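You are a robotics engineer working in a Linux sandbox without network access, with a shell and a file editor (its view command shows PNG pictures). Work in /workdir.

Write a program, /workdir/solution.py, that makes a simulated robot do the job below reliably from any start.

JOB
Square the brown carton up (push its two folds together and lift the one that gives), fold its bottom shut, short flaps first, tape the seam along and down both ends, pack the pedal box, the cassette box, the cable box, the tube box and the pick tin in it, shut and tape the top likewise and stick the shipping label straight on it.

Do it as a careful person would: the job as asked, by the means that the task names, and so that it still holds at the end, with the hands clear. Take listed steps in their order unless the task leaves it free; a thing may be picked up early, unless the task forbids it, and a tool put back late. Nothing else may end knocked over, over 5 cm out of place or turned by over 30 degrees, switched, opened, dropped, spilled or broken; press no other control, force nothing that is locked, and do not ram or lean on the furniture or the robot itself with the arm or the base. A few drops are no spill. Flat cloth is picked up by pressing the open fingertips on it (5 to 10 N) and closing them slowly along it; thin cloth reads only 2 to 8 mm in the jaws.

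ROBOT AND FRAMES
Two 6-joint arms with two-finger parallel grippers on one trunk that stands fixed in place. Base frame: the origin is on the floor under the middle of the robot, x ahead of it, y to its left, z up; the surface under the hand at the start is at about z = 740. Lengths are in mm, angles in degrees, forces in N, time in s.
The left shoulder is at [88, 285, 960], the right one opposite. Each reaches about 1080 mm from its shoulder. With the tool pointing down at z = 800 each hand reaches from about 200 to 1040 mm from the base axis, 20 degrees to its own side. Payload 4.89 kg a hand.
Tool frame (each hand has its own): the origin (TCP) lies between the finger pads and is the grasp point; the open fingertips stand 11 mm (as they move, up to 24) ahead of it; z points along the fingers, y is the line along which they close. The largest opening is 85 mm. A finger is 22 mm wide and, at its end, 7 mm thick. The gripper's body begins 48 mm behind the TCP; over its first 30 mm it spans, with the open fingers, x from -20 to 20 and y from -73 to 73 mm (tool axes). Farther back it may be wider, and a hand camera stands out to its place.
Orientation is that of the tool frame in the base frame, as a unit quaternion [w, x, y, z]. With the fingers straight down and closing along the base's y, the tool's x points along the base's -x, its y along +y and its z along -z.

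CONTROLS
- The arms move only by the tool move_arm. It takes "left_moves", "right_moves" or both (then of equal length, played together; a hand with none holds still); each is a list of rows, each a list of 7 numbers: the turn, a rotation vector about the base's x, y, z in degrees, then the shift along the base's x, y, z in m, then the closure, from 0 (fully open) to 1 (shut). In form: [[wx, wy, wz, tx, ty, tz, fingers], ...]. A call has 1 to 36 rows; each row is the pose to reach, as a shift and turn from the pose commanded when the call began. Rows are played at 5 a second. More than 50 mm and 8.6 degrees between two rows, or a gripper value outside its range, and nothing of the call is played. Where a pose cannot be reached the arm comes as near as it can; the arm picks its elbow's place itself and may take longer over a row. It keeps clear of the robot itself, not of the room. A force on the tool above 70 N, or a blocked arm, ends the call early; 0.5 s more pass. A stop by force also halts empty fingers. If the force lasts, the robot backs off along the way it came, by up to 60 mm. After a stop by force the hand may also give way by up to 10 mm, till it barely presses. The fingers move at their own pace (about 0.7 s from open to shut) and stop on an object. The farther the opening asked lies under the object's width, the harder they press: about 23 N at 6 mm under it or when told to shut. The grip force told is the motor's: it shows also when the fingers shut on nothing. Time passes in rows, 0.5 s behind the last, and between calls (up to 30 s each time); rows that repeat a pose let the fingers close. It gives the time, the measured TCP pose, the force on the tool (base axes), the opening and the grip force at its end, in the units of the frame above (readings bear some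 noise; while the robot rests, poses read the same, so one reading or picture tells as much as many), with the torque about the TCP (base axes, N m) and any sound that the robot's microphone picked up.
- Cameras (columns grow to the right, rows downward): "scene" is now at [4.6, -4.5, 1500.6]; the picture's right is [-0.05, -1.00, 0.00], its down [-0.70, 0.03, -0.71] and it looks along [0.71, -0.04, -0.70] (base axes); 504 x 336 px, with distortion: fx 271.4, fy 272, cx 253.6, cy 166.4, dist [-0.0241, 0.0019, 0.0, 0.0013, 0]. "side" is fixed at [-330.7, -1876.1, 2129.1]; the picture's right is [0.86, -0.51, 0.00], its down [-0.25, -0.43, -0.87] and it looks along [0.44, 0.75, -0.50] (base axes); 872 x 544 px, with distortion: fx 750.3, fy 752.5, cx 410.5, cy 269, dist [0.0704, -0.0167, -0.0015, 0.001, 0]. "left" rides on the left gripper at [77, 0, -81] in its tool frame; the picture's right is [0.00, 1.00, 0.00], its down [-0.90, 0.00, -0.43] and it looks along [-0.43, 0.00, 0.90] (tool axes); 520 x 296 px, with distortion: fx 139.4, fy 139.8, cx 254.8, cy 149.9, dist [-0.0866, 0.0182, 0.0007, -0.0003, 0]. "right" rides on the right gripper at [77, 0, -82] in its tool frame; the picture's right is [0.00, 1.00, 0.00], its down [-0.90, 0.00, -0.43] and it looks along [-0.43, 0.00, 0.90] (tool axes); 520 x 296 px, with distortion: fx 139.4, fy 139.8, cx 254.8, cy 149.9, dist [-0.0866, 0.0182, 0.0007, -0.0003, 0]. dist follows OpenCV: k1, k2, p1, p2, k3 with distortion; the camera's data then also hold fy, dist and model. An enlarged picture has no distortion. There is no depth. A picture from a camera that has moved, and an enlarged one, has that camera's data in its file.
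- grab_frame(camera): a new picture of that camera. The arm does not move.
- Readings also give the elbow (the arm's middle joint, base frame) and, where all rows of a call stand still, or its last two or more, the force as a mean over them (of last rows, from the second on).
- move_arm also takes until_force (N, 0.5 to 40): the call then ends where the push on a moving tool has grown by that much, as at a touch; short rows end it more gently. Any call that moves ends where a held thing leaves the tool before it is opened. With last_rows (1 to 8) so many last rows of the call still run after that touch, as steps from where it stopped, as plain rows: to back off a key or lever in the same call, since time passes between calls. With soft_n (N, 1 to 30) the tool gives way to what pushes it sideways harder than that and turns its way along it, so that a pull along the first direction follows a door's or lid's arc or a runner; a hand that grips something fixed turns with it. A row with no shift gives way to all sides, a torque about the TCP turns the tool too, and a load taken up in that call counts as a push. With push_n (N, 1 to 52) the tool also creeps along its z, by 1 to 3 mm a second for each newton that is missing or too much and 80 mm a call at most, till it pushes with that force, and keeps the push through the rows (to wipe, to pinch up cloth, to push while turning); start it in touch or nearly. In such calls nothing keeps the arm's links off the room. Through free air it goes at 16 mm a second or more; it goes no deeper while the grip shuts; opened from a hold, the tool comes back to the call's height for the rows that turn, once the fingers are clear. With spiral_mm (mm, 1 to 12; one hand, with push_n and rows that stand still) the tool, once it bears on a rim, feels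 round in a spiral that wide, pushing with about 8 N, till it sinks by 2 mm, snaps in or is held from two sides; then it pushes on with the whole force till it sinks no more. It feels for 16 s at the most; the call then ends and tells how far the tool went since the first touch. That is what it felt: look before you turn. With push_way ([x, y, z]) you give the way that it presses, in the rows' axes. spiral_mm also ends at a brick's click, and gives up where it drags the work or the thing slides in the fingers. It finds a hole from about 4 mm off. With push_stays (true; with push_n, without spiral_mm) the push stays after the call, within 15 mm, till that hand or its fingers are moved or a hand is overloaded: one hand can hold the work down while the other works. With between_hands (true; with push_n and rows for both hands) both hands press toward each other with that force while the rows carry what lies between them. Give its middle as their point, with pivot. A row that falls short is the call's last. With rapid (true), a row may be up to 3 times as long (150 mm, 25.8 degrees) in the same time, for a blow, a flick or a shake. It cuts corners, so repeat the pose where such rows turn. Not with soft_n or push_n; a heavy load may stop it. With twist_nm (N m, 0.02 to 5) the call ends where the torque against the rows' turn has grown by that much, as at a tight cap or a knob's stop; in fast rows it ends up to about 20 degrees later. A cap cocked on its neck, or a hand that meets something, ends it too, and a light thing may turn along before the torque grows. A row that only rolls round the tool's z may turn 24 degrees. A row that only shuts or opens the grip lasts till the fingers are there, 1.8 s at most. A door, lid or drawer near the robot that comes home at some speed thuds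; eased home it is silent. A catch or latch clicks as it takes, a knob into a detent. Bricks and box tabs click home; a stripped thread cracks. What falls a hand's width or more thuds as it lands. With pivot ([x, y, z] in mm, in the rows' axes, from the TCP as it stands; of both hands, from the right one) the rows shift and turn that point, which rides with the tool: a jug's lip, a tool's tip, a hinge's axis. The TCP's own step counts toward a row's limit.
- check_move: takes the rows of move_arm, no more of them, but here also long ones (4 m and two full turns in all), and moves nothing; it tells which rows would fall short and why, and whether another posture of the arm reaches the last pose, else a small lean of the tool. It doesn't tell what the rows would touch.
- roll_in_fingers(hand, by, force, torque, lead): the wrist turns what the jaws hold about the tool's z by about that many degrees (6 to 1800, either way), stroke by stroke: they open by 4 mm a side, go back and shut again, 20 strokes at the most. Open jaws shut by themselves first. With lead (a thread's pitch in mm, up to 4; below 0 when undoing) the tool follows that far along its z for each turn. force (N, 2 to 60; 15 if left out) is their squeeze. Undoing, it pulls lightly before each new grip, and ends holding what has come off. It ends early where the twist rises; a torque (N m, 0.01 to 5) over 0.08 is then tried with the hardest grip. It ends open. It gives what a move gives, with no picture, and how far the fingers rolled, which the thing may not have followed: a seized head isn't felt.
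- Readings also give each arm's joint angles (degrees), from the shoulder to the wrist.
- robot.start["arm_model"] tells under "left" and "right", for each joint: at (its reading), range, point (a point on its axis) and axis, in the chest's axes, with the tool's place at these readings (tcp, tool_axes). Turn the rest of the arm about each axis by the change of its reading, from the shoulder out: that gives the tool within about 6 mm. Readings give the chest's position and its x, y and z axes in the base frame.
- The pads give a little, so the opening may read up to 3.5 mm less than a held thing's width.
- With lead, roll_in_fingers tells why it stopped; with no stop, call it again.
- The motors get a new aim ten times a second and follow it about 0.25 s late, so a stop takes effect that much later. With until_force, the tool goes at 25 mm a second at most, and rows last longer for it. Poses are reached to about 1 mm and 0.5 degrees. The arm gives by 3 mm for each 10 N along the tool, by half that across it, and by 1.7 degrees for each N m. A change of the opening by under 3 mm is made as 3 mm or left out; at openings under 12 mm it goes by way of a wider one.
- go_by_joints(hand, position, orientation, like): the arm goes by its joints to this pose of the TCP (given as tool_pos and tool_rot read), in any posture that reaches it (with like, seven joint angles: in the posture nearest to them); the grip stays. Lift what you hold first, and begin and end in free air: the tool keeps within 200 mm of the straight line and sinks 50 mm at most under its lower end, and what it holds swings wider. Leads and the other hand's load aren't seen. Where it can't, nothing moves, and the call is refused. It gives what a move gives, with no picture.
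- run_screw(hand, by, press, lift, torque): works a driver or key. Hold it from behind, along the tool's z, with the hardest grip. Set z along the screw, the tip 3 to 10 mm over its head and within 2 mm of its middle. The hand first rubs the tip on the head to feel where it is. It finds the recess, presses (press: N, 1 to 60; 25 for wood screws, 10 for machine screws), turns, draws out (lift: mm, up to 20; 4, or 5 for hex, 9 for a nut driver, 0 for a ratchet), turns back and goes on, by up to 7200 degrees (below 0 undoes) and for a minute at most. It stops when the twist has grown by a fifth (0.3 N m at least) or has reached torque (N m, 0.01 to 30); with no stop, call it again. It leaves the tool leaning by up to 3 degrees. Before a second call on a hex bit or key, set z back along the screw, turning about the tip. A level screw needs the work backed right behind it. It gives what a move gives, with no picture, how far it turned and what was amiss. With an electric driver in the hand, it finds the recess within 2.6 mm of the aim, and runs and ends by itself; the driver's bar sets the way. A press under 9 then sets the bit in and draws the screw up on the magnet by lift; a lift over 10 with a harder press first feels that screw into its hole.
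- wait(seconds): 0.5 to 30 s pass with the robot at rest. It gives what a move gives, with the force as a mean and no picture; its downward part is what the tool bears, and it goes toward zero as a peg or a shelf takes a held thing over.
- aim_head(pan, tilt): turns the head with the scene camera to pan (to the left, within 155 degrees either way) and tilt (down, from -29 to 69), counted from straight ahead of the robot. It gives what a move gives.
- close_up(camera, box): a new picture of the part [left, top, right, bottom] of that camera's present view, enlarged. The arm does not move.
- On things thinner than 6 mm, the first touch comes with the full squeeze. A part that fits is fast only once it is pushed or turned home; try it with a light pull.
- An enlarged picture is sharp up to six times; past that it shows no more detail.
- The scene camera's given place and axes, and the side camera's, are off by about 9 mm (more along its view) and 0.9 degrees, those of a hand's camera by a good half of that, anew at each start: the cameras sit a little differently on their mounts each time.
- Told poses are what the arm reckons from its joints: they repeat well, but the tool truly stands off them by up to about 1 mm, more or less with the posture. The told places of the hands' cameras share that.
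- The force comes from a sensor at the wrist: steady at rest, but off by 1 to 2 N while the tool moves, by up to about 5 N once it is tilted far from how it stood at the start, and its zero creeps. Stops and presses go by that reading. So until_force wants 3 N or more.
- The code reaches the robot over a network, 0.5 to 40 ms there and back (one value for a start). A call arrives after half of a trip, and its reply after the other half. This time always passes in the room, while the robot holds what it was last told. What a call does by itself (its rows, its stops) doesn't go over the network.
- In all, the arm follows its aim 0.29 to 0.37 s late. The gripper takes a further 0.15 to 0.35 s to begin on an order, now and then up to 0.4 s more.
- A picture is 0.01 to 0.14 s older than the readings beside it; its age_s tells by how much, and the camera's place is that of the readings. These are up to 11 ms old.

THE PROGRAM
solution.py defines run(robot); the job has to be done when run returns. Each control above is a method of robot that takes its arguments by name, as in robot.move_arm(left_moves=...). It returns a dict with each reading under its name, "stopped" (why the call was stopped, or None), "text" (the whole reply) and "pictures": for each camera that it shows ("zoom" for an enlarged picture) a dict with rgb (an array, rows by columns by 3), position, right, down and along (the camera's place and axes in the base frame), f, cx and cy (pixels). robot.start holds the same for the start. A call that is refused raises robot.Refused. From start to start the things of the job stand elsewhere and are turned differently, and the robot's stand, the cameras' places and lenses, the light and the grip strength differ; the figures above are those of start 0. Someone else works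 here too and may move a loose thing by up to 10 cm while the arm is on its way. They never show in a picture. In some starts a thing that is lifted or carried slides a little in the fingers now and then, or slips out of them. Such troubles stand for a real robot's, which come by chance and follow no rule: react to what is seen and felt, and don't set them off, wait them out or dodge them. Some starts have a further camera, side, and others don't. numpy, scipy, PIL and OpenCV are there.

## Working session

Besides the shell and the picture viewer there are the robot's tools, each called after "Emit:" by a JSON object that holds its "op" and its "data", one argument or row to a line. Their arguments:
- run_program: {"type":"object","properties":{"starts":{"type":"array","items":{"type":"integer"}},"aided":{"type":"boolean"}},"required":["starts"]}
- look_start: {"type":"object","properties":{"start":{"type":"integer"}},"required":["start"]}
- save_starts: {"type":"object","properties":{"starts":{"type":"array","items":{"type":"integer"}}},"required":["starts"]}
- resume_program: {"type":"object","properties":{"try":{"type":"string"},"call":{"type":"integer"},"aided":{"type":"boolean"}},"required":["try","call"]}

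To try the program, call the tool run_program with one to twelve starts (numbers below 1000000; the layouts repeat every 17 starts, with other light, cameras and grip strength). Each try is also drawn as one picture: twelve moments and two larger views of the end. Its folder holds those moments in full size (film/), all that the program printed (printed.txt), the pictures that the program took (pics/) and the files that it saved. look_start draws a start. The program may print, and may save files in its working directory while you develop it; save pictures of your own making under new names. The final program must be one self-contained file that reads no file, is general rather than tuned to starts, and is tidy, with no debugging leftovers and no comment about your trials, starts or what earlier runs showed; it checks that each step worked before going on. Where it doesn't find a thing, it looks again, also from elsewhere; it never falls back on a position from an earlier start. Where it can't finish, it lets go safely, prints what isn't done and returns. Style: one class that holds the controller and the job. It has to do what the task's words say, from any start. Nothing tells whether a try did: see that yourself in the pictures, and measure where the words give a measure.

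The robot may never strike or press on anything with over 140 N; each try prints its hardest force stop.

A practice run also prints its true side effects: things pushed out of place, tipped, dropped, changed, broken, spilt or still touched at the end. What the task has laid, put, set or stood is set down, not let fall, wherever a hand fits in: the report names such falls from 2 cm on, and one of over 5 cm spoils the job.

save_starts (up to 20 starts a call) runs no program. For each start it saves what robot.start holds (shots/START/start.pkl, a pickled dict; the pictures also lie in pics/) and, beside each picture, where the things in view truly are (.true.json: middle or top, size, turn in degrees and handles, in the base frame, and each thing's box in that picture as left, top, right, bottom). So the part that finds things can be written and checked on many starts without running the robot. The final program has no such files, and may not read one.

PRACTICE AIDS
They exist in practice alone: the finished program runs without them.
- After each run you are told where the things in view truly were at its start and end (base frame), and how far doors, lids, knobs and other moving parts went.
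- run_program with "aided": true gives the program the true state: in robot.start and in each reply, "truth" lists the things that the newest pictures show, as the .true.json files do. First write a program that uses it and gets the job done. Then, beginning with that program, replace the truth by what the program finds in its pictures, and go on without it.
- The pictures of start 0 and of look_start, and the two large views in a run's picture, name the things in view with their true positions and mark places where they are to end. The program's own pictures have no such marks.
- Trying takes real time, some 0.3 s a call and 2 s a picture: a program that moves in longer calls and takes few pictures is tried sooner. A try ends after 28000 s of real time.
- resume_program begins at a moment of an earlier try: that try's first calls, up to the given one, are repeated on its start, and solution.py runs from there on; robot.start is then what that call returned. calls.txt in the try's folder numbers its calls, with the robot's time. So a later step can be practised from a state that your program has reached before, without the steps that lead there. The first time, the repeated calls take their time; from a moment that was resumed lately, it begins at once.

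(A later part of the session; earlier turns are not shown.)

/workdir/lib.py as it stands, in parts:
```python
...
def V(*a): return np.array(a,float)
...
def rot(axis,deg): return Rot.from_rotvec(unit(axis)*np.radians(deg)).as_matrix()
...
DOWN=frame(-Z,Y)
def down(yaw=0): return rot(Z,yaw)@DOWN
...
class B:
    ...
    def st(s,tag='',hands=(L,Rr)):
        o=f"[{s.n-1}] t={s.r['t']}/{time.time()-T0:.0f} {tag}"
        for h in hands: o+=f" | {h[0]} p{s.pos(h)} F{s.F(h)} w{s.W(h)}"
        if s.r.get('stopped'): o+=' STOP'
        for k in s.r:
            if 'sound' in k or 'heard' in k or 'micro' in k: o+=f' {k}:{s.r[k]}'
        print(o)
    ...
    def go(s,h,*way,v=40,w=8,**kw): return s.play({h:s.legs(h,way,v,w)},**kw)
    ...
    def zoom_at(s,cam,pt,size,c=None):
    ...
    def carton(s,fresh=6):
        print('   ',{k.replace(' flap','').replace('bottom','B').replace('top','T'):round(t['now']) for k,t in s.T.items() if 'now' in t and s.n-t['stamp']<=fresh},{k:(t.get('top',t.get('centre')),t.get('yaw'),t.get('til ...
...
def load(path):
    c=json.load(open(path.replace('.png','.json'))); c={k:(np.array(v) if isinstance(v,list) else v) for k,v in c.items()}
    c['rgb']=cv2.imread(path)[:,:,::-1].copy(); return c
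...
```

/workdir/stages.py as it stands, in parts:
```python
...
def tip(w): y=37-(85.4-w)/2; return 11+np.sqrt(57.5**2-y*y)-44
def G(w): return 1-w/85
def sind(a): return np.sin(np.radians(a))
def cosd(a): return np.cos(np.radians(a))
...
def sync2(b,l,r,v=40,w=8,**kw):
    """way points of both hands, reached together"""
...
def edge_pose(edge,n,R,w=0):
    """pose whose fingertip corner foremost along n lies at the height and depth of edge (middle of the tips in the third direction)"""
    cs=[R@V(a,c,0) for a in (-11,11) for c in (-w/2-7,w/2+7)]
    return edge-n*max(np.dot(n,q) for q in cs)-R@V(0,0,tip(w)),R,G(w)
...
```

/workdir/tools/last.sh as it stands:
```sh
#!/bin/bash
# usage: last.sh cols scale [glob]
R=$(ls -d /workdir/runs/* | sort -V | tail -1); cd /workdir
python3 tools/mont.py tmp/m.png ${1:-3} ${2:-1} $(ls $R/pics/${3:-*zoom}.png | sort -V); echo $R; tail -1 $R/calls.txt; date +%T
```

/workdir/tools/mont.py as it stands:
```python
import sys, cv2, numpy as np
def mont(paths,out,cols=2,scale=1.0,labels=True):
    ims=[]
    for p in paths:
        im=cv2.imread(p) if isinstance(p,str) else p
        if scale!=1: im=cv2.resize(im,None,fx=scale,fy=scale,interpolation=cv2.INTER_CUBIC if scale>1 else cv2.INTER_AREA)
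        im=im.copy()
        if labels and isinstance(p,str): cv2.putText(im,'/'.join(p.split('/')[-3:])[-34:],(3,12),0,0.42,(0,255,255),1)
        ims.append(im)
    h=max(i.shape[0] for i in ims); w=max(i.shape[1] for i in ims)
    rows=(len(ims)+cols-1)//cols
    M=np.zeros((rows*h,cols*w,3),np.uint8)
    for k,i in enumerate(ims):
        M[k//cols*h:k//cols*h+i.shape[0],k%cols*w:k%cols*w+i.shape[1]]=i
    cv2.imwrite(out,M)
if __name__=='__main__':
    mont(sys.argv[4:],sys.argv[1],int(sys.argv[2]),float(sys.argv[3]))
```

```bash
cd /workdir
cat >> stages.py <<'E'
def shut(b,c,yaw,H):
    """c: carton middle (z=0), H: height of the short flaps' hinges"""
    Rz=rot(Z,yaw); ex,ey=Rz@X,Rz@Y
    def face(half,a,r): return half-r*sind(a)+4*cosd(a), r*cosd(a)+4*sind(a)
    RA=Rz@down(180); RB=Rz@rot(X,45)@down(90)
    def A(a,x,back=0,up=0):
        d,z=face(110,a,55+12.5*min(a,90)/90); return c+ex*x+ey*(d-42.5+back)+Z*(H+z+up)-RA@V(0,0,tip(85)),RA,0
    def Bs(a,back=0,up=0):
        d,z=face(110,a,45-7*a/90); n=ey*cosd(a)-Z*sind(a)
        return edge_pose(c-ey*(d+back)+Z*(H+z+up),n,RB)
    sync2(b,[(b.p[L]+ey*20+Z*140,),A(0,0,15,70),A(0,0,15)],[(b.p[Rr]-ey*20+Z*140,),Bs(0,25,70),Bs(0,15)])
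    l=[A(a,x) for a,x in ((0,0),(10,0),(20,0),(30,0),(40,0),(50,5),(60,15),(65,25),(75,35),(85,35),(93,35))]
    r=[Bs(a) for a in (0,10,20,30,42,55,68,80,93,95,95)]
    sync2(b,l,r,v=15); b.st('short'); b.carton(1); b.zoom_at('scene',c+Z*H,500)
    RB2=Rz@rot(Y,-35)@DOWN
    def Bl(a,y=-20,back=0,up=0):
        d,z=face(74,a,58-18*a/90); n=ex*cosd(a)-Z*sind(a)
        return edge_pose(c+ey*y-ex*(d+back)+Z*(H+4+z+up),n,RB2)
    p=b.p[Rr]
    b.go(Rr,(p-ey*70+Z*40,),(p-ey*130+Z*50,),(Bl(0,-190,40)[0],RB2),Bl(0,-20,40),Bl(0,-20,5)); b.carton(1)
    b.go(Rr,*[Bl(a,-20-30*a/90) for a in range(0,91,10)],v=15); b.st('long1'); b.carton(1); b.zoom_at('scene',c+Z*H,500)
    RA2=Rz@rot(X,-25)@down(-90); w=60
    def Al(a,back=0,up=0):
        d,z=face(74,a,58-(58-(74-w/2))*min(a,90)/90); return c+ey*30+ex*(d-w/2+back)+Z*(H+4+z+up)-RA2@V(11,0,tip(w)),RA2,G(w)
    b.go(L,(b.p[L]+Z*110,),Al(0,12,60),Al(0,12))
    b.go(L,*[Al(a) for a in range(0,91,10)],v=15); b.st('long2'); b.carton(1)
    b.go(Rr,(b.p[Rr]+Z*30-ey*30,),(b.p[Rr]+Z*80-ey*150,)); b.st('held'); b.carton(1); b.zoom_at('scene',c+Z*H,500)
E
cat > solution.py <<'E'
import sys; sys.path.insert(0,'/workdir')
from stages import *
def run(robot):
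    b=B(robot); b.cams=pickle.load(open('/workdir/shots/0/start.pkl','rb'))['pictures']
    b.g={L:0,Rr:0}
    shut(b,V(699,-1,0),-1,913)
E
```

```text
(no output)
```

Emit:
{"op": "resume_program", "data": {
  "try": "013_start0",
  "call": 17,
  "aided": true
}}

```text
start 0: the program ran to its end; ended at 65 s after 10 calls; force stops 0; side effects: none; picture: runs/015_start0/film.png
truly, at the start (base frame, mm): pedal box middle [830.0, 388.0, 764.0], turned -84.0 degrees; brown carton inside top [718.0, 59.0, 818.0], turned -93.0 degrees; cassette box middle [740.0, 383.0, 780.0], turned -89.0 degrees; cable box middle [645.0, 387.0, 759.0], turned -83.0 degrees; tube box middle [807.0, 275.0, 762.0], turned 1.0 degrees; pick tin middle [667.0, 273.0, 755.0], turned 7.0 degrees; shipping label middle [735.0, -451.0, 815.0], turned -74.0 degrees; brown carton right bottom flap middle [670.0, -124.0, 744.0], turned to -0.0 degrees (shut 90.0, open 0.0); brown carton back bottom flap middle [667.0, -89.0, 751.0], turned to 0.0 degrees (shut 90.0, open 0.0); red tape gun middle [756.0, -267.0, 769.0], turned -5.0 degrees; brown carton back wall middle [756.0, -93.0, 751.0], turned to 178.0 degrees (shut 90.0, open 0.0); white order tray middle [738.0, 343.0, 746.0], turned -87.0 degrees; brown carton back top flap middle [845.0, -97.0, 751.0], turned to 0.0 degrees (shut 90.0, open 0.0); brown carton front bottom flap middle [674.0, 61.0, 742.0], turned to 0.0 degrees (shut 90.0, open 0.0); label feeder middle [738.0, -451.0, 777.0], turned -74.0 degrees; brown carton left bottom flap middle [680.0, 96.0, 748.0], turned to 0.0 degrees (shut 90.0, open 0.0)
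truly, at the end (base frame, mm): brown carton middle [666.0, -4.0, 866.0], turned -38.0 degrees; pedal box middle [830.0, 388.0, 764.0], turned -84.0 degrees; brown carton inside top [713.0, 57.0, 911.0], turned -38.0 degrees; cassette box middle [740.0, 383.0, 780.0], turned -89.0 degrees; cable box middle [645.0, 387.0, 759.0], turned -83.0 degrees; tube box middle [807.0, 275.0, 762.0], turned 1.0 degrees; pick tin middle [667.0, 273.0, 755.0], turned 7.0 degrees; shipping label middle [735.0, -451.0, 815.0], turned -74.0 degrees; brown carton front bottom flap middle [665.0, -5.0, 955.0], turned to -1.7 degrees (shut 90.0, open 0.0); brown carton right bottom flap middle [784.0, 2.0, 939.0], turned to 48.1 degrees (shut 90.0, open 0.0); brown carton left bottom flap middle [652.0, 102.0, 937.0], turned to 51.7 degrees (shut 90.0, open 0.0); brown carton back bottom flap middle [770.0, 110.0, 955.0], turned to -1.3 degrees (shut 90.0, open 0.0); brown carton back wall middle [770.0, 109.0, 866.0], turned to 94.4 degrees (shut 90.0, open 0.0); brown carton right wall middle [805.0, -17.0, 866.0], turned to 85.5 degrees (shut 90.0, open 0.0); brown carton left wall middle [630.0, 123.0, 866.0], turned to 85.6 degrees (shut 90.0, open 0.0); brown carton front top flap middle [663.0, -7.0, 778.0], turned to -6.0 degrees (shut 90.0, open 0.0)
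truly, parts that move: brown carton right bottom flap turns from 90 (shut) to 0 (open) degrees: -0 at the start, -0 to 84.5 on the way, 48.1 at the end; brown carton back bottom flap turns from 90 (shut) to 0 (open) degrees: 0 at the start, -1.5 to 0 on the way, -1.3 at the end; brown carton back wall turns from 90 (shut) to 0 (open) degrees: 178 at the start, 45 to 178 on the way, 94.4 at the end; brown carton back top flap turns from 90 (shut) to 0 (open) degrees: 0 at the start, 0 to 2.2 on the way, 2 at the end; brown carton front bottom flap turns from 90 (shut) to 0 (open) degrees: 0 at the start, -1.7 to 4.4 on the way, -1.7 at the end; brown carton left bottom flap turns from 90 (shut) to 0 (open) degrees: 0 at the start, 0 to 89.7 on the way, 51.7 at the end; brown carton left wall turns from 90 (shut) to 0 (open) degrees: 88.5 at the start, 85.6 to 135 on the way, 85.6 at the end; brown carton right wall turns from 90 (shut) to 0 (open) degrees: 88.5 at the start, 85.5 to 135 on the way, 85.5 at the end
[2] t=48.2/17 short | l p[733.5  -1.1 926.4] F[-3.2  3.5  3.7] w85.6 | r p[698.7 -90.8 942.3] F[ 3.4 -4.5  7.1] w0.0
    {'right wall': 92, 'left wall': 92, 'right B': 84, 'left B': 90, 'right T': 0, 'back wall': 88, 'back B': -2, 'front B': -1, 'back T': 2} {'brown carton': ([640.0, 8.0, 866.0], -100.0, 90), 'inside': ([716.0, -6.0, 911.0], -100.0, None)}
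    {'right wall': 92, 'left wall': 92, 'right B': 84, 'left B': 89, 'back wall': 88, 'back B': -2, 'front B': -1, 'back T': 2} {'brown carton': ([641.0, 7.0, 866.0], -101.0, 90), 'inside': ([717.0, -7.0, 911.0], -101.0, None)}
[5] t=56.2/28 long1 | l p[735.1  -2.4 927.2] F[2.9 0.  4.6] w86.4 | r p[649.6 -49.8 948.1] F[-4.9  2.   2.3] w0.0
    {'right wall': 88, 'left wall': 88, 'right B': 84, 'left B': 88, 'back wall': 92, 'back B': -1, 'front B': 4, 'front T': -1} {'brown carton': ([672.0, -13.0, 866.0], -89.0, 90), 'inside': ([749.0, -11.0, 911.0], -89.0, None)}
[8] t=62.9/35 long2 | l p[699.1  26.7 943.3] F[ 0.7 -0.6  0.6] w60.5 | r p[650.4 -50.5 947.3] F[-0.9  0.3 -0.8] w0.0
    {'right wall': 86, 'left wall': 86, 'right B': 48, 'left B': 52, 'back wall': 94, 'back B': -1, 'front B': -2, 'front T': -6} {'brown carton': ([666.0, -4.0, 866.0], -38.0, 90), 'inside': ([713.0, 57.0, 911.0], -38.0, None)}
[9] t=64.8/36 held | l p[699.4  26.6 943.2] F[ 0.7 -1.2  0.1] w60.5 | r p[ 647.7 -200.2 1027.1] F[-0.8  0.7 -0.5] w0.0
    {'right wall': 86, 'left wall': 86, 'right B': 48, 'left B': 52, 'back wall': 94, 'back B': -1, 'front B': -2, 'front T': -6} {'brown carton': ([666.0, -4.0, 866.0], -38.0, 90), 'inside': ([713.0, 57.0, 911.0], -38.0, None)}
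```

```bash
cd /workdir; tools/last.sh 3 1
```

```text
/workdir/runs/015_start0
27 64.8 s close_up
03:25:25
```

View /workdir/tmp/m.png

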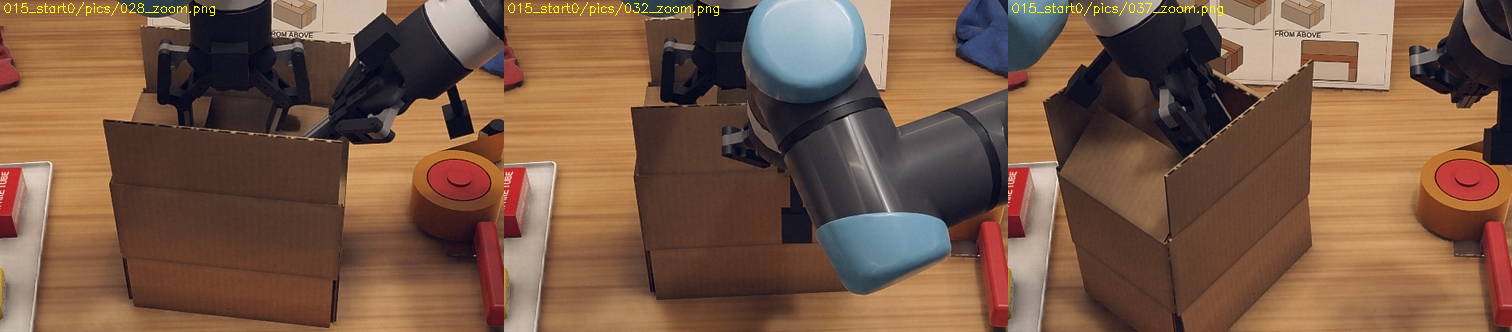

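```bash
cd /workdir
cat >> stages.py <<'E'
def face(half,a,r): return half-r*sind(a)+4*cosd(a), r*cosd(a)+4*sind(a)
def hold_long(c,yaw,H,up,y=30,w=64,tilt=25):
    Rz=rot(Z,yaw); R=Rz@rot(X,-tilt)@down(-90)
    return c+Rz@Y*y+Z*(H+8+up)-R@V(11,0,tip(w)),R,G(w)
def shut1(b,c,yaw,H,deep=145):
    Rz=rot(Z,yaw); ex,ey=Rz@X,Rz@Y
    def S(h,a,back=0,up=0):
        s=1 if h==L else -1; R=Rz@rot(X,-15*s)@down(-90*s)
        d,z=face(110,a,55); n=-s*ey*cosd(a)-Z*sind(a)
        # the inner corner of the tip rides on the flap, later the outer one
        cs=[R@V(k,0,0) for k in (-11,11)]; q=max(cs,key=lambda q:np.dot(n,q))
        return c+ey*s*(d+back)+Z*(H+z+up)-cs[0]-n*(np.dot(n,q)-np.dot(n,cs[0]))-R@V(0,0,24),R,1
    def both(f,seq): return [f(L,*a) for a in seq],[f(Rr,*a) for a in seq]
    l,r=both(S,[(0,20,70),(0,15)])
    sync2(b,[(b.p[L]+ey*20+Z*140,)]+l,[(b.p[Rr]-ey*20+Z*140,)]+r)
    sync2(b,*both(S,[(a,) for a in list(range(0,deep,12))+[deep]]),v=15); b.st('over'); b.carton(1)
    sync2(b,*both(S,[(a,) for a in (130,115,100,85)]+[(85,30,100)]),v=30); b.carton(1)
    def Lg(h,a,back=0,up=0,y=0):
        s=1 if h==L else -1; R=Rz@rot(X,-35*s)@down(-90*s)
        d,z=face(74,a,55)
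        return c+ex*s*(d+6+back)+ey*s*(12+y)+Z*(H+4+z+up)-R@V(11,0,24),R,1
    sync2(b,*both(Lg,[(0,20,70,40),(0,15)]))
    sync2(b,*both(Lg,[(a,) for a in range(0,91,10)]),v=15); b.st('long'); b.carton(1); b.zoom_at('scene',c+Z*H,500)
    l,r=both(Lg,[(75,),(60,),(45,),(35,5,5)])
    sync2(b,l+[(l[-1][0]+ey*50+Z*20,)],r+[(r[-1][0]-ey*150+Z*20,)],v=30); b.carton(1)
    b.go(L,hold_long(c,yaw,H,65),v=30); b.go(L,hold_long(c,yaw,H,-3),v=10); b.st('held'); b.carton(1); b.zoom_at('scene',c+Z*H,500)
E
cat > solution.py <<'E'
import sys; sys.path.insert(0,'/workdir')
from stages import *
def run(robot):
    b=B(robot); b.cams=pickle.load(open('/workdir/shots/0/start.pkl','rb'))['pictures']
    b.g={L:0,Rr:0}
    shut1(b,V(699,-1,0),-1,913)
E
```

```text
(no output)
```

Emit:
{"op": "resume_program", "data": {
  "try": "013_start0",
  "call": 17,
  "aided": true
}}

```text
start 0: the program ran to its end; ended at 57 s after 10 calls; force stops 3, the hardest at 101 N; side effects: wj carton back bottom is still touched; wj carton front bottom is still touched; picture: runs/016_start0/film.png
truly, at the start (base frame, mm): pedal box middle [830.0, 388.0, 764.0], turned -84.0 degrees; brown carton inside top [718.0, 59.0, 818.0], turned -93.0 degrees; cassette box middle [740.0, 383.0, 780.0], turned -89.0 degrees; cable box middle [645.0, 387.0, 759.0], turned -83.0 degrees; tube box middle [807.0, 275.0, 762.0], turned 1.0 degrees; pick tin middle [667.0, 273.0, 755.0], turned 7.0 degrees; shipping label middle [735.0, -451.0, 815.0], turned -74.0 degrees; brown carton right bottom flap middle [670.0, -124.0, 744.0], turned to -0.0 degrees (shut 90.0, open 0.0); brown carton back bottom flap middle [667.0, -89.0, 751.0], turned to 0.0 degrees (shut 90.0, open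 0.0); red tape gun middle [756.0, -267.0, 769.0], turned -5.0 degrees; brown carton back wall middle [756.0, -93.0, 751.0], turned to 178.0 degrees (shut 90.0, open 0.0); white order tray middle [738.0, 343.0, 746.0], turned -87.0 degrees; brown carton back top flap middle [845.0, -97.0, 751.0], turned to 0.0 degrees (shut 90.0, open 0.0); brown carton front bottom flap middle [674.0, 61.0, 742.0], turned to 0.0 degrees (shut 90.0, open 0.0); label feeder middle [738.0, -451.0, 777.0], turned -74.0 degrees; brown carton left bottom flap middle [680.0, 96.0, 748.0], turned to 0.0 degrees (shut 90.0, open 0.0)
truly, at the end (base frame, mm): brown carton middle [597.0, 0.0, 868.0], turned -82.0 degrees; pedal box middle [830.0, 388.0, 764.0], turned -84.0 degrees; brown carton inside top [674.0, 11.0, 911.0], turned -82.0 degrees; cassette box middle [740.0, 383.0, 780.0], turned -89.0 degrees; cable box middle [645.0, 387.0, 759.0], turned -83.0 degrees; tube box middle [807.0, 275.0, 762.0], turned 1.0 degrees; pick tin middle [667.0, 273.0, 755.0], turned 7.0 degrees; shipping label middle [735.0, -451.0, 815.0], turned -74.0 degrees; brown carton back bottom flap middle [745.0, 22.0, 954.0], turned to 8.7 degrees (shut 90.0, open 0.0); brown carton front bottom flap middle [604.0, 1.0, 956.0], turned to 9.0 degrees (shut 90.0, open 0.0); brown carton left bottom flap middle [663.0, 86.0, 925.0], turned to 71.7 degrees (shut 90.0, open 0.0); brown carton right bottom flap middle [685.0, -64.0, 926.0], turned to 71.6 degrees (shut 90.0, open 0.0); brown carton back wall middle [749.0, 22.0, 865.0], turned to 90.1 degrees (shut 90.0, open 0.0); brown carton left wall middle [657.0, 122.0, 867.0], turned to 89.9 degrees (shut 90.0, open 0.0); brown carton right wall middle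 [689.0, -100.0, 867.0], turned to 89.9 degrees (shut 90.0, open 0.0); brown carton back top flap middle [755.0, 23.0, 777.0], turned to -11.4 degrees (shut 90.0, open 0.0)
truly, parts that move: brown carton right bottom flap turns from 90 (shut) to 0 (open) degrees: -0 at the start, -0 to 138.6 on the way, 71.6 at the end; brown carton back bottom flap turns from 90 (shut) to 0 (open) degrees: 0 at the start, 0 to 8.9 on the way, 8.7 at the end; brown carton back wall turns from 90 (shut) to 0 (open) degrees: 178 at the start, 45 to 178 on the way, 90.1 at the end; brown carton back top flap turns from 90 (shut) to 0 (open) degrees: 0 at the start, -11.4 to 0.7 on the way, -11.4 at the end; brown carton front bottom flap turns from 90 (shut) to 0 (open) degrees: 0 at the start, 0 to 9 on the way, 9 at the end; brown carton left bottom flap turns from 90 (shut) to 0 (open) degrees: 0 at the start, 0 to 138.4 on the way, 71.7 at the end; brown carton left wall turns from 90 (shut) to 0 (open) degrees: 88.5 at the start, 87.6 to 135 on the way, 89.9 at the end; brown carton right wall turns from 90 (shut) to 0 (open) degrees: 88.5 at the start, 87.6 to 135 on the way, 89.9 at the end
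[2] t=46.8/17 over | l p[700.6  72.5 904.3] F[ 1.2 -2.1  4.1] w0.0 | r p[697.7 -75.1 903.3] F[-0.7  1.1  3.7] w0.0
    {'right wall': 89, 'left wall': 89, 'right B': 139, 'left B': 138, 'left T': 0, 'right T': 0, 'back wall': 91, 'back B': 0, 'front B': 0} {'brown carton': ([623.0, 2.0, 866.0], -92.0, 90), 'inside': ([700.0, -1.0, 911.0], -92.0, None)}
    {'right wall': 89, 'left wall': 89, 'right B': 71, 'left B': 72, 'left T': 0, 'right T': 0, 'back wall': 91, 'back B': 0, 'front B': 0} {'brown carton': ([623.0, 2.0, 866.0], -92.0, 90), 'inside': ([700.0, 0.0, 911.0], -92.0, None)}
  !! stopped in row 6 (right hand): the force on the tool passed its limit at 98 N (the readings are from after the stop); the commanded pose is now the measured one []
[5] t=52.5/22 long | l p[778.7  26.8 998.7] F[ 6.6  0.1 -0.8] w0.0 | r p[619.7 -16.9 997.9] F[-4.9 -3.2  2.9] w0.0 STOP
    {'right wall': 90, 'left wall': 90, 'right B': 72, 'left B': 72, 'back wall': 90, 'back B': 9, 'front B': 9, 'front T': -1, 'back T': 1} {'brown carton': ([623.0, 1.0, 866.0], -88.0, 90), 'inside': ([699.0, 4.0, 911.0], -88.0, None)}
  !! stopped in row 3 (right hand): the force on the tool passed its limit at 94 N (the readings are from after the stop); the commanded pose is now the measured one []
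    {'right wall': 90, 'left wall': 90, 'right B': 72, 'left B': 72, 'back wall': 90, 'back B': 9, 'front B': 9, 'front T': -3} {'brown carton': ([627.0, 2.0, 866.0], -87.0, 90), 'inside': ([704.0, 6.0, 911.0], -87.0, None)}
  !! stopped in row 3 (right hand): the force on the tool passed its limit at 101 N (the readings are from after the stop); the commanded pose is now the measured one []
[9] t=57.1/27 held | l p[709.5  28.7 958.6] F[29.5  1.8 26.2] w73.6 | r p[597.6 -16.8 997.2] F[-28.2  -9.3   5.9] w0.0
    {'right wall': 90, 'left wall': 90, 'right B': 72, 'left B': 72, 'back wall': 90, 'back B': 9, 'front B': 9, 'back T': -11} {'brown carton': ([597.0, 0.0, 868.0], -82.0, 91), 'inside': ([674.0, 11.0, 911.0], -82.0, None)}
```

```bash
cd /workdir; tools/last.sh 3 1
```

```text
/workdir/runs/016_start0
27 57.1 s close_up
03:28:04
```

View /workdir/tmp/m.png

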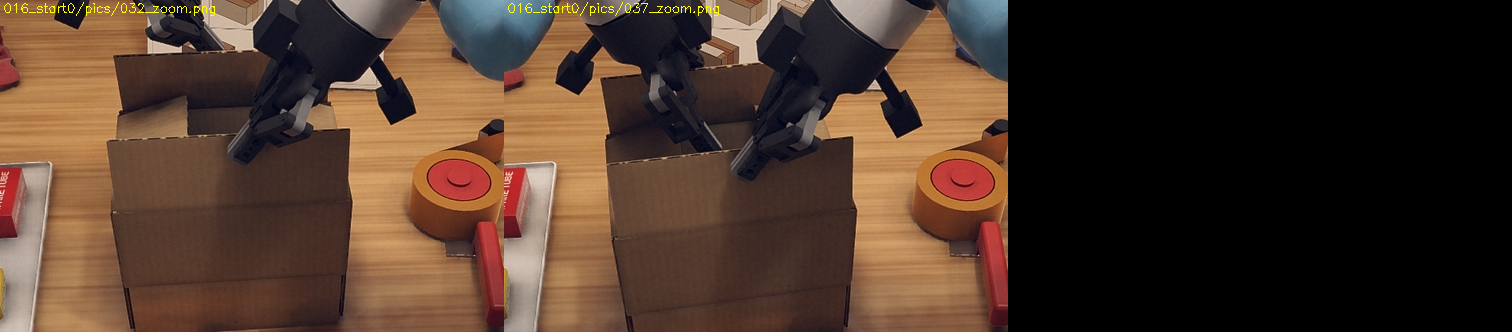

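```bash
cd /workdir
python3 - <<'E'
s=open('stages.py').read()
i=s.index('def shut(b'); j=s.index('def face(half,a,r): return half-r*sind(a)+4*cosd(a), r*cosd(a)+4*sind(a)\ndef hold_long')
k=s.index('def shut1')
s=s[:i]+s[j:k]+'''def shut(b,c,yaw,H,pics=True):
    """c: carton middle (z=0), H: height of the short flaps' hinges"""
    Rz=rot(Z,yaw); ex,ey=Rz@X,Rz@Y
    RA=Rz@down(180); RB=Rz@rot(X,50)@down(90)
    def A(a,back=0,up=0):
        d,z=face(110,a,62+5.5*min(a,90)/90); return c+ex*35+ey*(d-42.5+back)+Z*(H+z+up)-RA@V(0,0,tip(85)),RA,0
    def Bs(a,back=0,up=0):
        d,z=face(110,a,35); n=ey*cosd(a)-Z*sind(a)
        return edge_pose(c+ex*22-ey*(d+back)+Z*(H+z+up)+n*4*a/90,n,RB)
    sync2(b,[(b.p[L]+ey*20+Z*140,),A(0,15,70),A(0,15)],[(b.p[Rr]-ey*20+Z*140,),Bs(0,25,70),Bs(0,15)])
    l=[A(a) for a in (0,10,20,30,40,50,58,66,74,82,90,96)]
    r=[Bs(a) for a in (0,10,20,30,42,55,68,80,92,100,100,100)]
    sync2(b,l,r,v=15); b.st('short'); b.carton(1)
    RB2=Rz@rot(Y,-25)@rot(X,30)@down(90)
    def Bl(a,y=-35,back=0,up=0):
        d,z=face(74,a,48); n=ex*cosd(a)-Z*sind(a)
        return edge_pose(c+ey*y-ex*(d+back)+Z*(H+4+z+up)+n*3*a/90,n,RB2)
    p=b.p[Rr]
    b.go(Rr,(p-ey*45+Z*35,),(p-ey*90+Z*40,),Bl(0,-160,30),Bl(0,-35,25),Bl(0,-35,5)); b.carton(1)
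    r=b.go(Rr,*[Bl(a) for a in range(0,91,10)],v=15,until_force=12); b.st('long1'); b.carton(1)
    if r['stopped']: return
    RA2=Rz@rot(X,-25)@down(-90); w=50
    def Al(a,back=0,up=0):
        d,z=face(74,a,74-w/2); return c+ey*30+ex*(d-w/2+back)+Z*(H+4+z+up)-RA2@V(11,0,tip(w)),RA2,G(w)
    b.go(L,(b.p[L]+Z*100,),Al(0,12,60),Al(0,12)); b.carton(1)
    b.go(L,*[Al(a) for a in list(range(0,91,10))+[94]],v=15,until_force=15); b.st('long2'); b.carton(1)
    b.go(Rr,(b.p[Rr]+Z*30-ey*30,),(b.p[Rr]+Z*80-ey*150,)); b.st('held'); b.carton(1); b.zoom_at('scene',c+Z*H,500)
'''
open('stages.py','w').write(s)
E
sed -i 's/shut1/shut/' solution.py
```

```text
(no output)
```

Emit:
{"op": "resume_program", "data": {
  "try": "013_start0",
  "call": 17,
  "aided": true
}}

```text
start 0: the program ran to its end; ended at 65 s after 8 calls; force stops 0; side effects: wj carton front bottom is still touched; picture: runs/017_start0/film.png
truly, at the start (base frame, mm): pedal box middle [830.0, 388.0, 764.0], turned -84.0 degrees; brown carton inside top [718.0, 59.0, 818.0], turned -93.0 degrees; cassette box middle [740.0, 383.0, 780.0], turned -89.0 degrees; cable box middle [645.0, 387.0, 759.0], turned -83.0 degrees; tube box middle [807.0, 275.0, 762.0], turned 1.0 degrees; pick tin middle [667.0, 273.0, 755.0], turned 7.0 degrees; shipping label middle [735.0, -451.0, 815.0], turned -74.0 degrees; brown carton right bottom flap middle [670.0, -124.0, 744.0], turned to -0.0 degrees (shut 90.0, open 0.0); brown carton back bottom flap middle [667.0, -89.0, 751.0], turned to 0.0 degrees (shut 90.0, open 0.0); red tape gun middle [756.0, -267.0, 769.0], turned -5.0 degrees; brown carton back wall middle [756.0, -93.0, 751.0], turned to 178.0 degrees (shut 90.0, open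 0.0); white order tray middle [738.0, 343.0, 746.0], turned -87.0 degrees; brown carton back top flap middle [845.0, -97.0, 751.0], turned to 0.0 degrees (shut 90.0, open 0.0); brown carton front bottom flap middle [674.0, 61.0, 742.0], turned to 0.0 degrees (shut 90.0, open 0.0); label feeder middle [738.0, -451.0, 777.0], turned -74.0 degrees; brown carton left bottom flap middle [680.0, 96.0, 748.0], turned to 0.0 degrees (shut 90.0, open 0.0)
truly, at the end (base frame, mm): brown carton middle [684.0, -19.0, 866.0], turned -73.0 degrees; pedal box middle [830.0, 388.0, 764.0], turned -84.0 degrees; brown carton inside top [757.0, 3.0, 913.0], turned -73.0 degrees; cassette box middle [740.0, 383.0, 780.0], turned -89.0 degrees; cable box middle [645.0, 387.0, 759.0], turned -83.0 degrees; tube box middle [807.0, 275.0, 762.0], turned 1.0 degrees; pick tin middle [667.0, 273.0, 755.0], turned 7.0 degrees; shipping label middle [735.0, -451.0, 815.0], turned -74.0 degrees; brown carton front bottom flap middle [682.0, -20.0, 955.0], turned to -0.2 degrees (shut 90.0, open 0.0); brown carton left bottom flap middle [732.0, 77.0, 939.0], turned to 51.6 degrees (shut 90.0, open 0.0); brown carton back bottom flap middle [832.0, 17.0, 959.0], turned to -0.1 degrees (shut 90.0, open 0.0); brown carton left wall middle [727.0, 106.0, 868.0], turned to 86.6 degrees (shut 90.0, open 0.0); brown carton right bottom flap middle [785.0, -89.0, 948.0], turned to 31.7 degrees (shut 90.0, open 0.0); brown carton back wall middle [834.0, 17.0, 870.0], turned to 93.4 degrees (shut 90.0, open 0.0); brown carton right wall middle [792.0, -108.0, 868.0], turned to 86.6 degrees (shut 90.0, open 0.0); brown carton front top flap middle [688.0, -18.0, 778.0], turned to 2.3 degrees (shut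 90.0, open 0.0)
truly, parts that move: brown carton right bottom flap turns from 90 (shut) to 0 (open) degrees: -0 at the start, -0 to 60.6 on the way, 31.7 at the end; brown carton back bottom flap turns from 90 (shut) to 0 (open) degrees: 0 at the start, -0.1 to 0 on the way, -0.1 at the end; brown carton back wall turns from 90 (shut) to 0 (open) degrees: 178 at the start, 45 to 178 on the way, 93.4 at the end; brown carton back top flap turns from 90 (shut) to 0 (open) degrees: 0 at the start, 0 to 7.8 on the way, 7.8 at the end; brown carton front bottom flap turns from 90 (shut) to 0 (open) degrees: 0 at the start, -3.8 to 7.2 on the way, -0.2 at the end; brown carton left bottom flap turns from 90 (shut) to 0 (open) degrees: 0 at the start, 0 to 89.5 on the way, 51.6 at the end; brown carton left wall turns from 90 (shut) to 0 (open) degrees: 88.5 at the start, 86.6 to 135 on the way, 86.6 at the end; brown carton right wall turns from 90 (shut) to 0 (open) degrees: 88.5 at the start, 86.6 to 135 on the way, 86.6 at the end
[2] t=48.2/18 short | l p[736.6   8.1 935.2] F[ 0.7 31.1 24.6] w86.1 | r p[ 721.  -101.8  945.6] F[  1.1 -22.4  29.7] w0.0
    {'right wall': 87, 'left wall': 87, 'right B': 61, 'left B': 83, 'right T': 0, 'back wall': 93, 'back B': 0, 'front B': -4, 'back T': 1} {'brown carton': ([627.0, 18.0, 870.0], -92.0, 90), 'inside': ([703.0, 13.0, 914.0], -92.0, None)}
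    {'right wall': 87, 'left wall': 87, 'right B': 60, 'left B': 89, 'left T': 0, 'back wall': 93, 'back B': 0, 'front B': -1, 'back T': 0} {'brown carton': ([624.0, -4.0, 866.0], -92.0, 90), 'inside': ([701.0, -8.0, 911.0], -92.0, None)}
[4] t=55.5/26 long1 | l p[735.5  -1.6 925. ] F[4.1 1.7 6.9] w86.1 | r p[661.9 -47.7 948. ] F[-7.5 -1.4  6.1] w0.0
    {'right wall': 87, 'left wall': 87, 'right B': 56, 'left B': 90, 'back wall': 93, 'back B': 0, 'front B': 7, 'back T': 8, 'front T': -5} {'brown carton': ([677.0, -18.0, 866.0], -86.0, 90), 'inside': ([754.0, -13.0, 911.0], -86.0, None)}
    {'right wall': 88, 'left wall': 88, 'right B': 32, 'left B': 51, 'right T': 0, 'back wall': 92, 'back B': 0, 'front B': 1, 'front T': -1} {'brown carton': ([686.0, -22.0, 866.0], -83.0, 90), 'inside': ([762.0, -13.0, 911.0], -83.0, None)}
[6] t=63.0/33 long2 | l p[710.4  27.3 975.9] F[ 0.6 -1.1  1.6] w50.4 | r p[663.5 -47.8 945.4] F[-0.4 -0.9  0.1] w0.0 STOP
    {'right wall': 87, 'left wall': 87, 'right B': 32, 'left B': 52, 'left T': 0, 'back wall': 93, 'back B': 0, 'front B': 0, 'front T': 2} {'brown carton': ([684.0, -19.0, 866.0], -73.0, 88), 'inside': ([756.0, 3.0, 913.0], -73.0, None)}
[7] t=64.9/34 held | l p[711.3  27.5 976.1] F[0.3 0.  3.2] w50.4 | r p[ 660.7 -197.5 1025.5] F[ 0.  -0.5  0.3] w0.0
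    {'right wall': 87, 'left wall': 87, 'right B': 32, 'left B': 52, 'left T': 0, 'back wall': 93, 'back B': 0, 'front B': 0, 'front T': 2} {'brown carton': ([684.0, -19.0, 866.0], -73.0, 89), 'inside': ([757.0, 3.0, 913.0], -73.0, None)}
```

```bash
cd /workdir; tools/last.sh 3 1
```

```text
/workdir/runs/017_start0
25 64.9 s close_up
03:29:57
```

View /workdir/tmp/m.png

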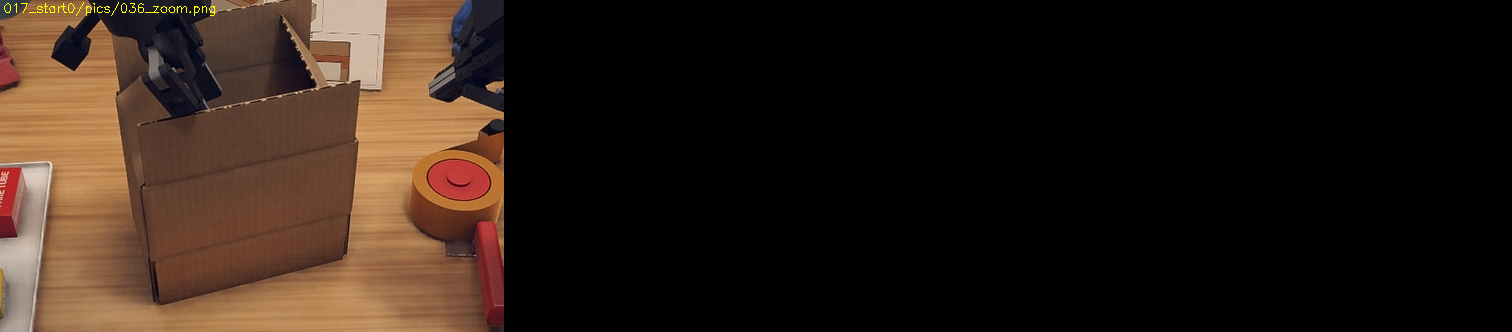

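```bash
cd /workdir; python3 - <<'E'
s=open('stages.py').read()
i=s.index("    RA=Rz@down(180); RB=Rz@rot(X,50)"); j=s.index("    RB2=Rz@rot(Y,-25)")
s=s[:i]+'''    RB=Rz@rot(X,50)@down(90)
    def A(a,back=0,up=0,t=45):
        RA=Rz@rot(X,-t)@down(180)
        d,z=face(110,a,63); return c+ex*38+ey*(d+back+2*cosd(a))+Z*(H+z+up)-RA@V(0,-46,tip(85)),RA,0
    def Bs(a,back=0,up=0):
        d,z=face(110,a,42); n=ey*cosd(a)-Z*sind(a)
        return edge_pose(c+ex*14-ey*(d+back)+Z*(H+z+up)+n*3*a/90,n,RB)
    sync2(b,[(b.p[L]+ey*20+Z*140,),A(0,25,70),A(0,15)],[(b.p[Rr]-ey*20+Z*140,),Bs(0,25,70),Bs(0,15)])
    seq=list(range(0,91,10))
    sync2(b,[A(a) for a in seq+[94]],[Bs(a) for a in seq+[102]],v=15); b.st('short'); b.carton(1)
    b.go(L,*[A(94+3*k/6,t=45-7.5*k) for k in range(1,7)],v=15); b.st('pivot'); b.carton(1)
'''+s[j:]
s=s.replace("    if r['stopped']: return\n","    if r['stopped'] or b.T['front bottom flap' if H>880 else 'front top flap']['now']<60: b.zoom_at('scene',c+Z*H,500); return\n")
open('stages.py','w').write(s)
E
```

```text
(no output)
```

Emit:
{"op": "resume_program", "data": {
  "try": "013_start0",
  "call": 17,
  "aided": true
}}

```text
start 0: the program ran to its end; ended at 57 s after 6 calls; force stops 0; side effects: wj carton left bottom is still touched; wj carton front bottom is still touched; picture: runs/018_start0/film.png
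truly, at the start (base frame, mm): pedal box middle [830.0, 388.0, 764.0], turned -84.0 degrees; brown carton inside top [718.0, 59.0, 818.0], turned -93.0 degrees; cassette box middle [740.0, 383.0, 780.0], turned -89.0 degrees; cable box middle [645.0, 387.0, 759.0], turned -83.0 degrees; tube box middle [807.0, 275.0, 762.0], turned 1.0 degrees; pick tin middle [667.0, 273.0, 755.0], turned 7.0 degrees; shipping label middle [735.0, -451.0, 815.0], turned -74.0 degrees; brown carton right bottom flap middle [670.0, -124.0, 744.0], turned to -0.0 degrees (shut 90.0, open 0.0); brown carton back bottom flap middle [667.0, -89.0, 751.0], turned to 0.0 degrees (shut 90.0, open 0.0); red tape gun middle [756.0, -267.0, 769.0], turned -5.0 degrees; brown carton back wall middle [756.0, -93.0, 751.0], turned to 178.0 degrees (shut 90.0, open 0.0); white order tray middle [738.0, 343.0, 746.0], turned -87.0 degrees; brown carton back top flap middle [845.0, -97.0, 751.0], turned to 0.0 degrees (shut 90.0, open 0.0); brown carton front bottom flap middle [674.0, 61.0, 742.0], turned to 0.0 degrees (shut 90.0, open 0.0); label feeder middle [738.0, -451.0, 777.0], turned -74.0 degrees; brown carton left bottom flap middle [680.0, 96.0, 748.0], turned to 0.0 degrees (shut 90.0, open 0.0)
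truly, at the end (base frame, mm): brown carton middle [690.0, -23.0, 867.0], turned -54.0 degrees; pedal box middle [830.0, 388.0, 764.0], turned -84.0 degrees; brown carton inside top [753.0, 22.0, 911.0], turned -54.0 degrees; tube box middle [807.0, 275.0, 762.0], turned 1.0 degrees; pick tin middle [667.0, 273.0, 755.0], turned 7.0 degrees; shipping label middle [735.0, -451.0, 815.0], turned -74.0 degrees; brown carton front bottom flap middle [677.0, -32.0, 952.0], turned to -26.4 degrees (shut 90.0, open 0.0); brown carton left bottom flap middle [696.0, 30.0, 945.0], turned to 32.6 degrees (shut 90.0, open 0.0); brown carton left wall middle [700.0, 50.0, 866.0], turned to 39.2 degrees (shut 90.0, open 0.0); brown carton back bottom flap middle [841.0, -57.0, 955.0], turned to -4.0 degrees (shut 90.0, open 0.0); brown carton back wall middle [838.0, -59.0, 866.0], turned to 140.8 degrees (shut 90.0, open 0.0); brown carton right bottom flap middle [830.0, -127.0, 951.0], turned to 7.2 degrees (shut 90.0, open 0.0); brown carton front top flap middle [689.0, -24.0, 778.0], turned to -1.2 degrees (shut 90.0, open 0.0); brown carton left top flap middle [700.0, 50.0, 781.0], turned to 0.0 degrees (shut 90.0, open 0.0); brown carton right wall middle [829.0, -132.0, 866.0], turned to 39.2 degrees (shut 90.0, open 0.0); brown carton back top flap middle [834.0, -62.0, 778.0], turned to 6.5 degrees (shut 90.0, open 0.0)
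truly, parts that move: brown carton right bottom flap turns from 90 (shut) to 0 (open) degrees: -0 at the start, -0 to 31.4 on the way, 7.2 at the end; brown carton back bottom flap turns from 90 (shut) to 0 (open) degrees: 0 at the start, -6.7 to 0 on the way, -4 at the end; brown carton back wall turns from 90 (shut) to 0 (open) degrees: 178 at the start, 45 to 178 on the way, 140.8 at the end; brown carton back top flap turns from 90 (shut) to 0 (open) degrees: 0 at the start, 0 to 6.5 on the way, 6.5 at the end; brown carton front bottom flap turns from 90 (shut) to 0 (open) degrees: 0 at the start, -26.4 to 0.1 on the way, -26.4 at the end; brown carton left bottom flap turns from 90 (shut) to 0 (open) degrees: 0 at the start, 0 to 35.1 on the way, 32.6 at the end; brown carton left wall turns from 90 (shut) to 0 (open) degrees: 88.5 at the start, 39.1 to 135 on the way, 39.2 at the end; brown carton right wall turns from 90 (shut) to 0 (open) degrees: 88.5 at the start, 39.1 to 135 on the way, 39.2 at the end
  !! None ['left hand out of reach, approached as far as the arm can: row 18 (row 18: joint 6 at its end (1 is at the shoulder); short by 4.0 mm and 6.0 degrees)']
  !! None ['left hand out of reach, approached as far as the arm can: row 3 (row 3: joint 6 at its end (1 is at the shoulder); short by 7.0 mm and 1.0 degrees)']
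[2] t=46.0/15 short | l p[ 738.1  101.5 1049.1] F[ 1.3 -1.7  0.1] w85.1 | r p[ 710.6 -150.9  999.2] F[ 0.9 -2.2  1.4] w0.0
    {'right wall': 90, 'left wall': 90, 'right B': 0, 'left B': 0, 'right T': 0, 'back wall': 90, 'back B': 0, 'front B': 0} {'brown carton': ([623.0, 1.0, 866.0], -91.0, 90), 'inside': ([699.0, -1.0, 911.0], -91.0, None)}
[3] t=49.5/18 pivot | l p[736.3  -2.6 928.5] F[-1.  -1.3 15. ] w85.1 | r p[ 710.2 -152.1 1000.3] F[-0.2 -4.1  4. ] w0.0
    {'right wall': 75, 'left wall': 75, 'right B': 31, 'left B': 33, 'left T': 0, 'back wall': 105, 'back B': -7, 'front B': -8, 'back T': 3} {'brown carton': ([621.0, -38.0, 867.0], -92.0, 90), 'inside': ([698.0, -41.0, 911.0], -92.0, None)}
    {'right wall': 74, 'left wall': 74, 'right B': 12, 'left B': 35, 'left T': 0, 'back wall': 106, 'back B': -1, 'front B': -9, 'back T': 4} {'brown carton': ([625.0, -37.0, 868.0], -91.0, 90), 'inside': ([702.0, -38.0, 912.0], -91.0, None)}
[5] t=56.8/26 long1 | l p[738.6  -1.1 929.4] F[0.2 3.9 5.6] w85.1 | r p[658.4 -48.1 958.8] F[-2.4 -3.4  0.8] w0.0 STOP
    {'right wall': 39, 'left wall': 39, 'right B': 7, 'left B': 33, 'left T': 0, 'back wall': 141, 'back B': -4, 'front B': -26, 'front T': -1} {'brown carton': ([690.0, -23.0, 867.0], -54.0, 90), 'inside': ([753.0, 22.0, 911.0], -54.0, None)}
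```

```bash
cd /workdir; tools/last.sh 3 1
```

```text
/workdir/runs/018_start0
23 56.9 s close_up
03:31:27
```

View /workdir/tmp/m.png

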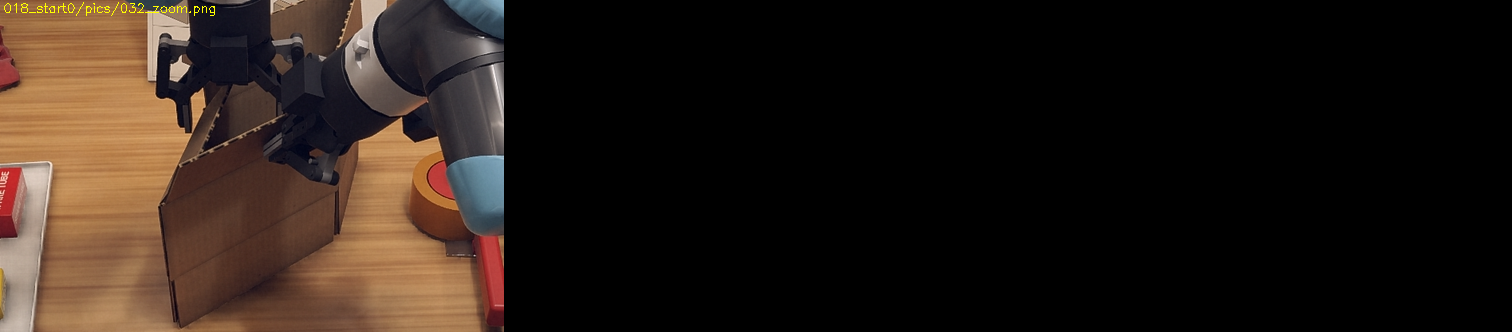

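```bash
cd /workdir; python3 - <<'E'
import pickle,json
for n in (0,1,5):
    s=pickle.load(open(f'shots/{n}/start.pkl','rb'))
    if n==0: print(s.keys()); print(json.dumps(s['arm_model'])[:2500])
    print(s['left_joint angles'],s['right_joint angles'],s['chest position'],s['left_tool_pos'],s['right_tool_pos'])
E
```

```text
dict_keys(['stopped', 'text', 't', 'left_tool_pos', 'left_tool_rot', 'left_wrist_force', 'left_wrist_torque', 'left_grip_width', 'left_grip_force', 'left_joint angles', 'left_elbow', 'right_tool_pos', 'right_tool_rot', 'right_wrist_force', 'right_wrist_torque', 'right_grip_width', 'right_grip_force', 'right_joint angles', 'right_elbow', 'chest position', 'chest axes', 'head pan, tilt', 'pictures', 'arm_model'])
{"left": {"at": [-11.81, 14.2, 0.0, 82.96, 97.17, 89.99, -11.81], "range": [[-170.0, 170.0], [-95.0, 112.0], [0.0, 0.0], [2.0, 164.0], [-66.0, 273.0], [-170.0, 170.0], [-175.0, 175.0]], "point": [[60.0, 420.0, 0.0], [88.2, 284.9, 0.0], [88.2, 284.9, 0.0], [163.5, 434.5, 412.0], [544.2, 514.1, 363.2], [570.2, 389.8, 363.2], [668.1, 410.2, 263.2]], "axis": [[0.0, 0.0, -1.0], [-0.2047, 0.9788, 0.0], [0.0, 0.0, 0.0], [-0.2047, 0.9788, 0.0], [0.2047, -0.9788, 0.0], [0.9788, 0.2047, 0.0003], [-0.0003, 0.0001, 1.0]], "slides": [false, false, false, false, false, false, false], "tcp": [668.1, 410.2, 121.1], "tool_axes": [[-1.0, 0.0, -0.0003], [0.0, 1.0, -0.0001], [0.0003, -0.0001, -1.0]]}, "right": {"at": [10.89, 13.46, 0.0, 87.33, 100.78, 90.0, 10.85], "range": [[-170.0, 170.0], [-95.0, 112.0], [0.0, 0.0], [2.0, 164.0], [-66.0, 273.0], [-170.0, 170.0], [-175.0, 175.0]], "point": [[60.0, -420.0, 0.0], [33.9, -284.5, 0.0], [33.9, -284.5, 0.0], [155.8, -394.4, 413.3], [534.0, -321.7, 339.9], [510.0, -197.0, 339.9], [608.1, -178.1, 239.9]], "axis": [[0.0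, 0.0, 1.0], [-0.1889, 0.982, 0.0], [0.0, 0.0, 0.0], [-0.1889, 0.982, 0.0], [0.1889, -0.982, 0.0], [-0.982, -0.1889, 0.0002], [-0.0002, -0.0001, -1.0]], "slides": [false, false, false, false, false, false, false], "tcp": [608.1, -178.1, 97.8], "tool_axes": [[-1.0, -0.0007, 0.0002], [-0.0007, 1.0, -0.0001], [-0.0002, -0.0001, -1.0]]}}
[-11.8, 14.2, 0.0, 83.0, 97.2, 90.0, -11.8] [10.9, 13.5, 0.0, 87.3, 100.8, 90.0, 10.8] [0.1, -0.2, 960.0] [668.1, 409.9, 1081.2] [608.1, -178.3, 1058.0]
[-11.1, -6.7, 0.0, 115.3, 108.6, 90.0, -11.1] [18.5, 22.2, 0.0, 84.5, 106.7, 90.0, 18.5] [-0.1, -0.2, 960.1] [499.8, 369.4, 1015.3] [620.3, -91.2, 998.5]
[-18.6, 11.4, 0.0, 97.9, 109.4, 90.0, -18.6] [4.5, 17.0, 0.0, 83.4, 100.4, 90.0, 4.5] [0.1, -0.1, 960.1] [628.2, 469.5, 1004.1] [657.6, -238.8, 1054.1]
```

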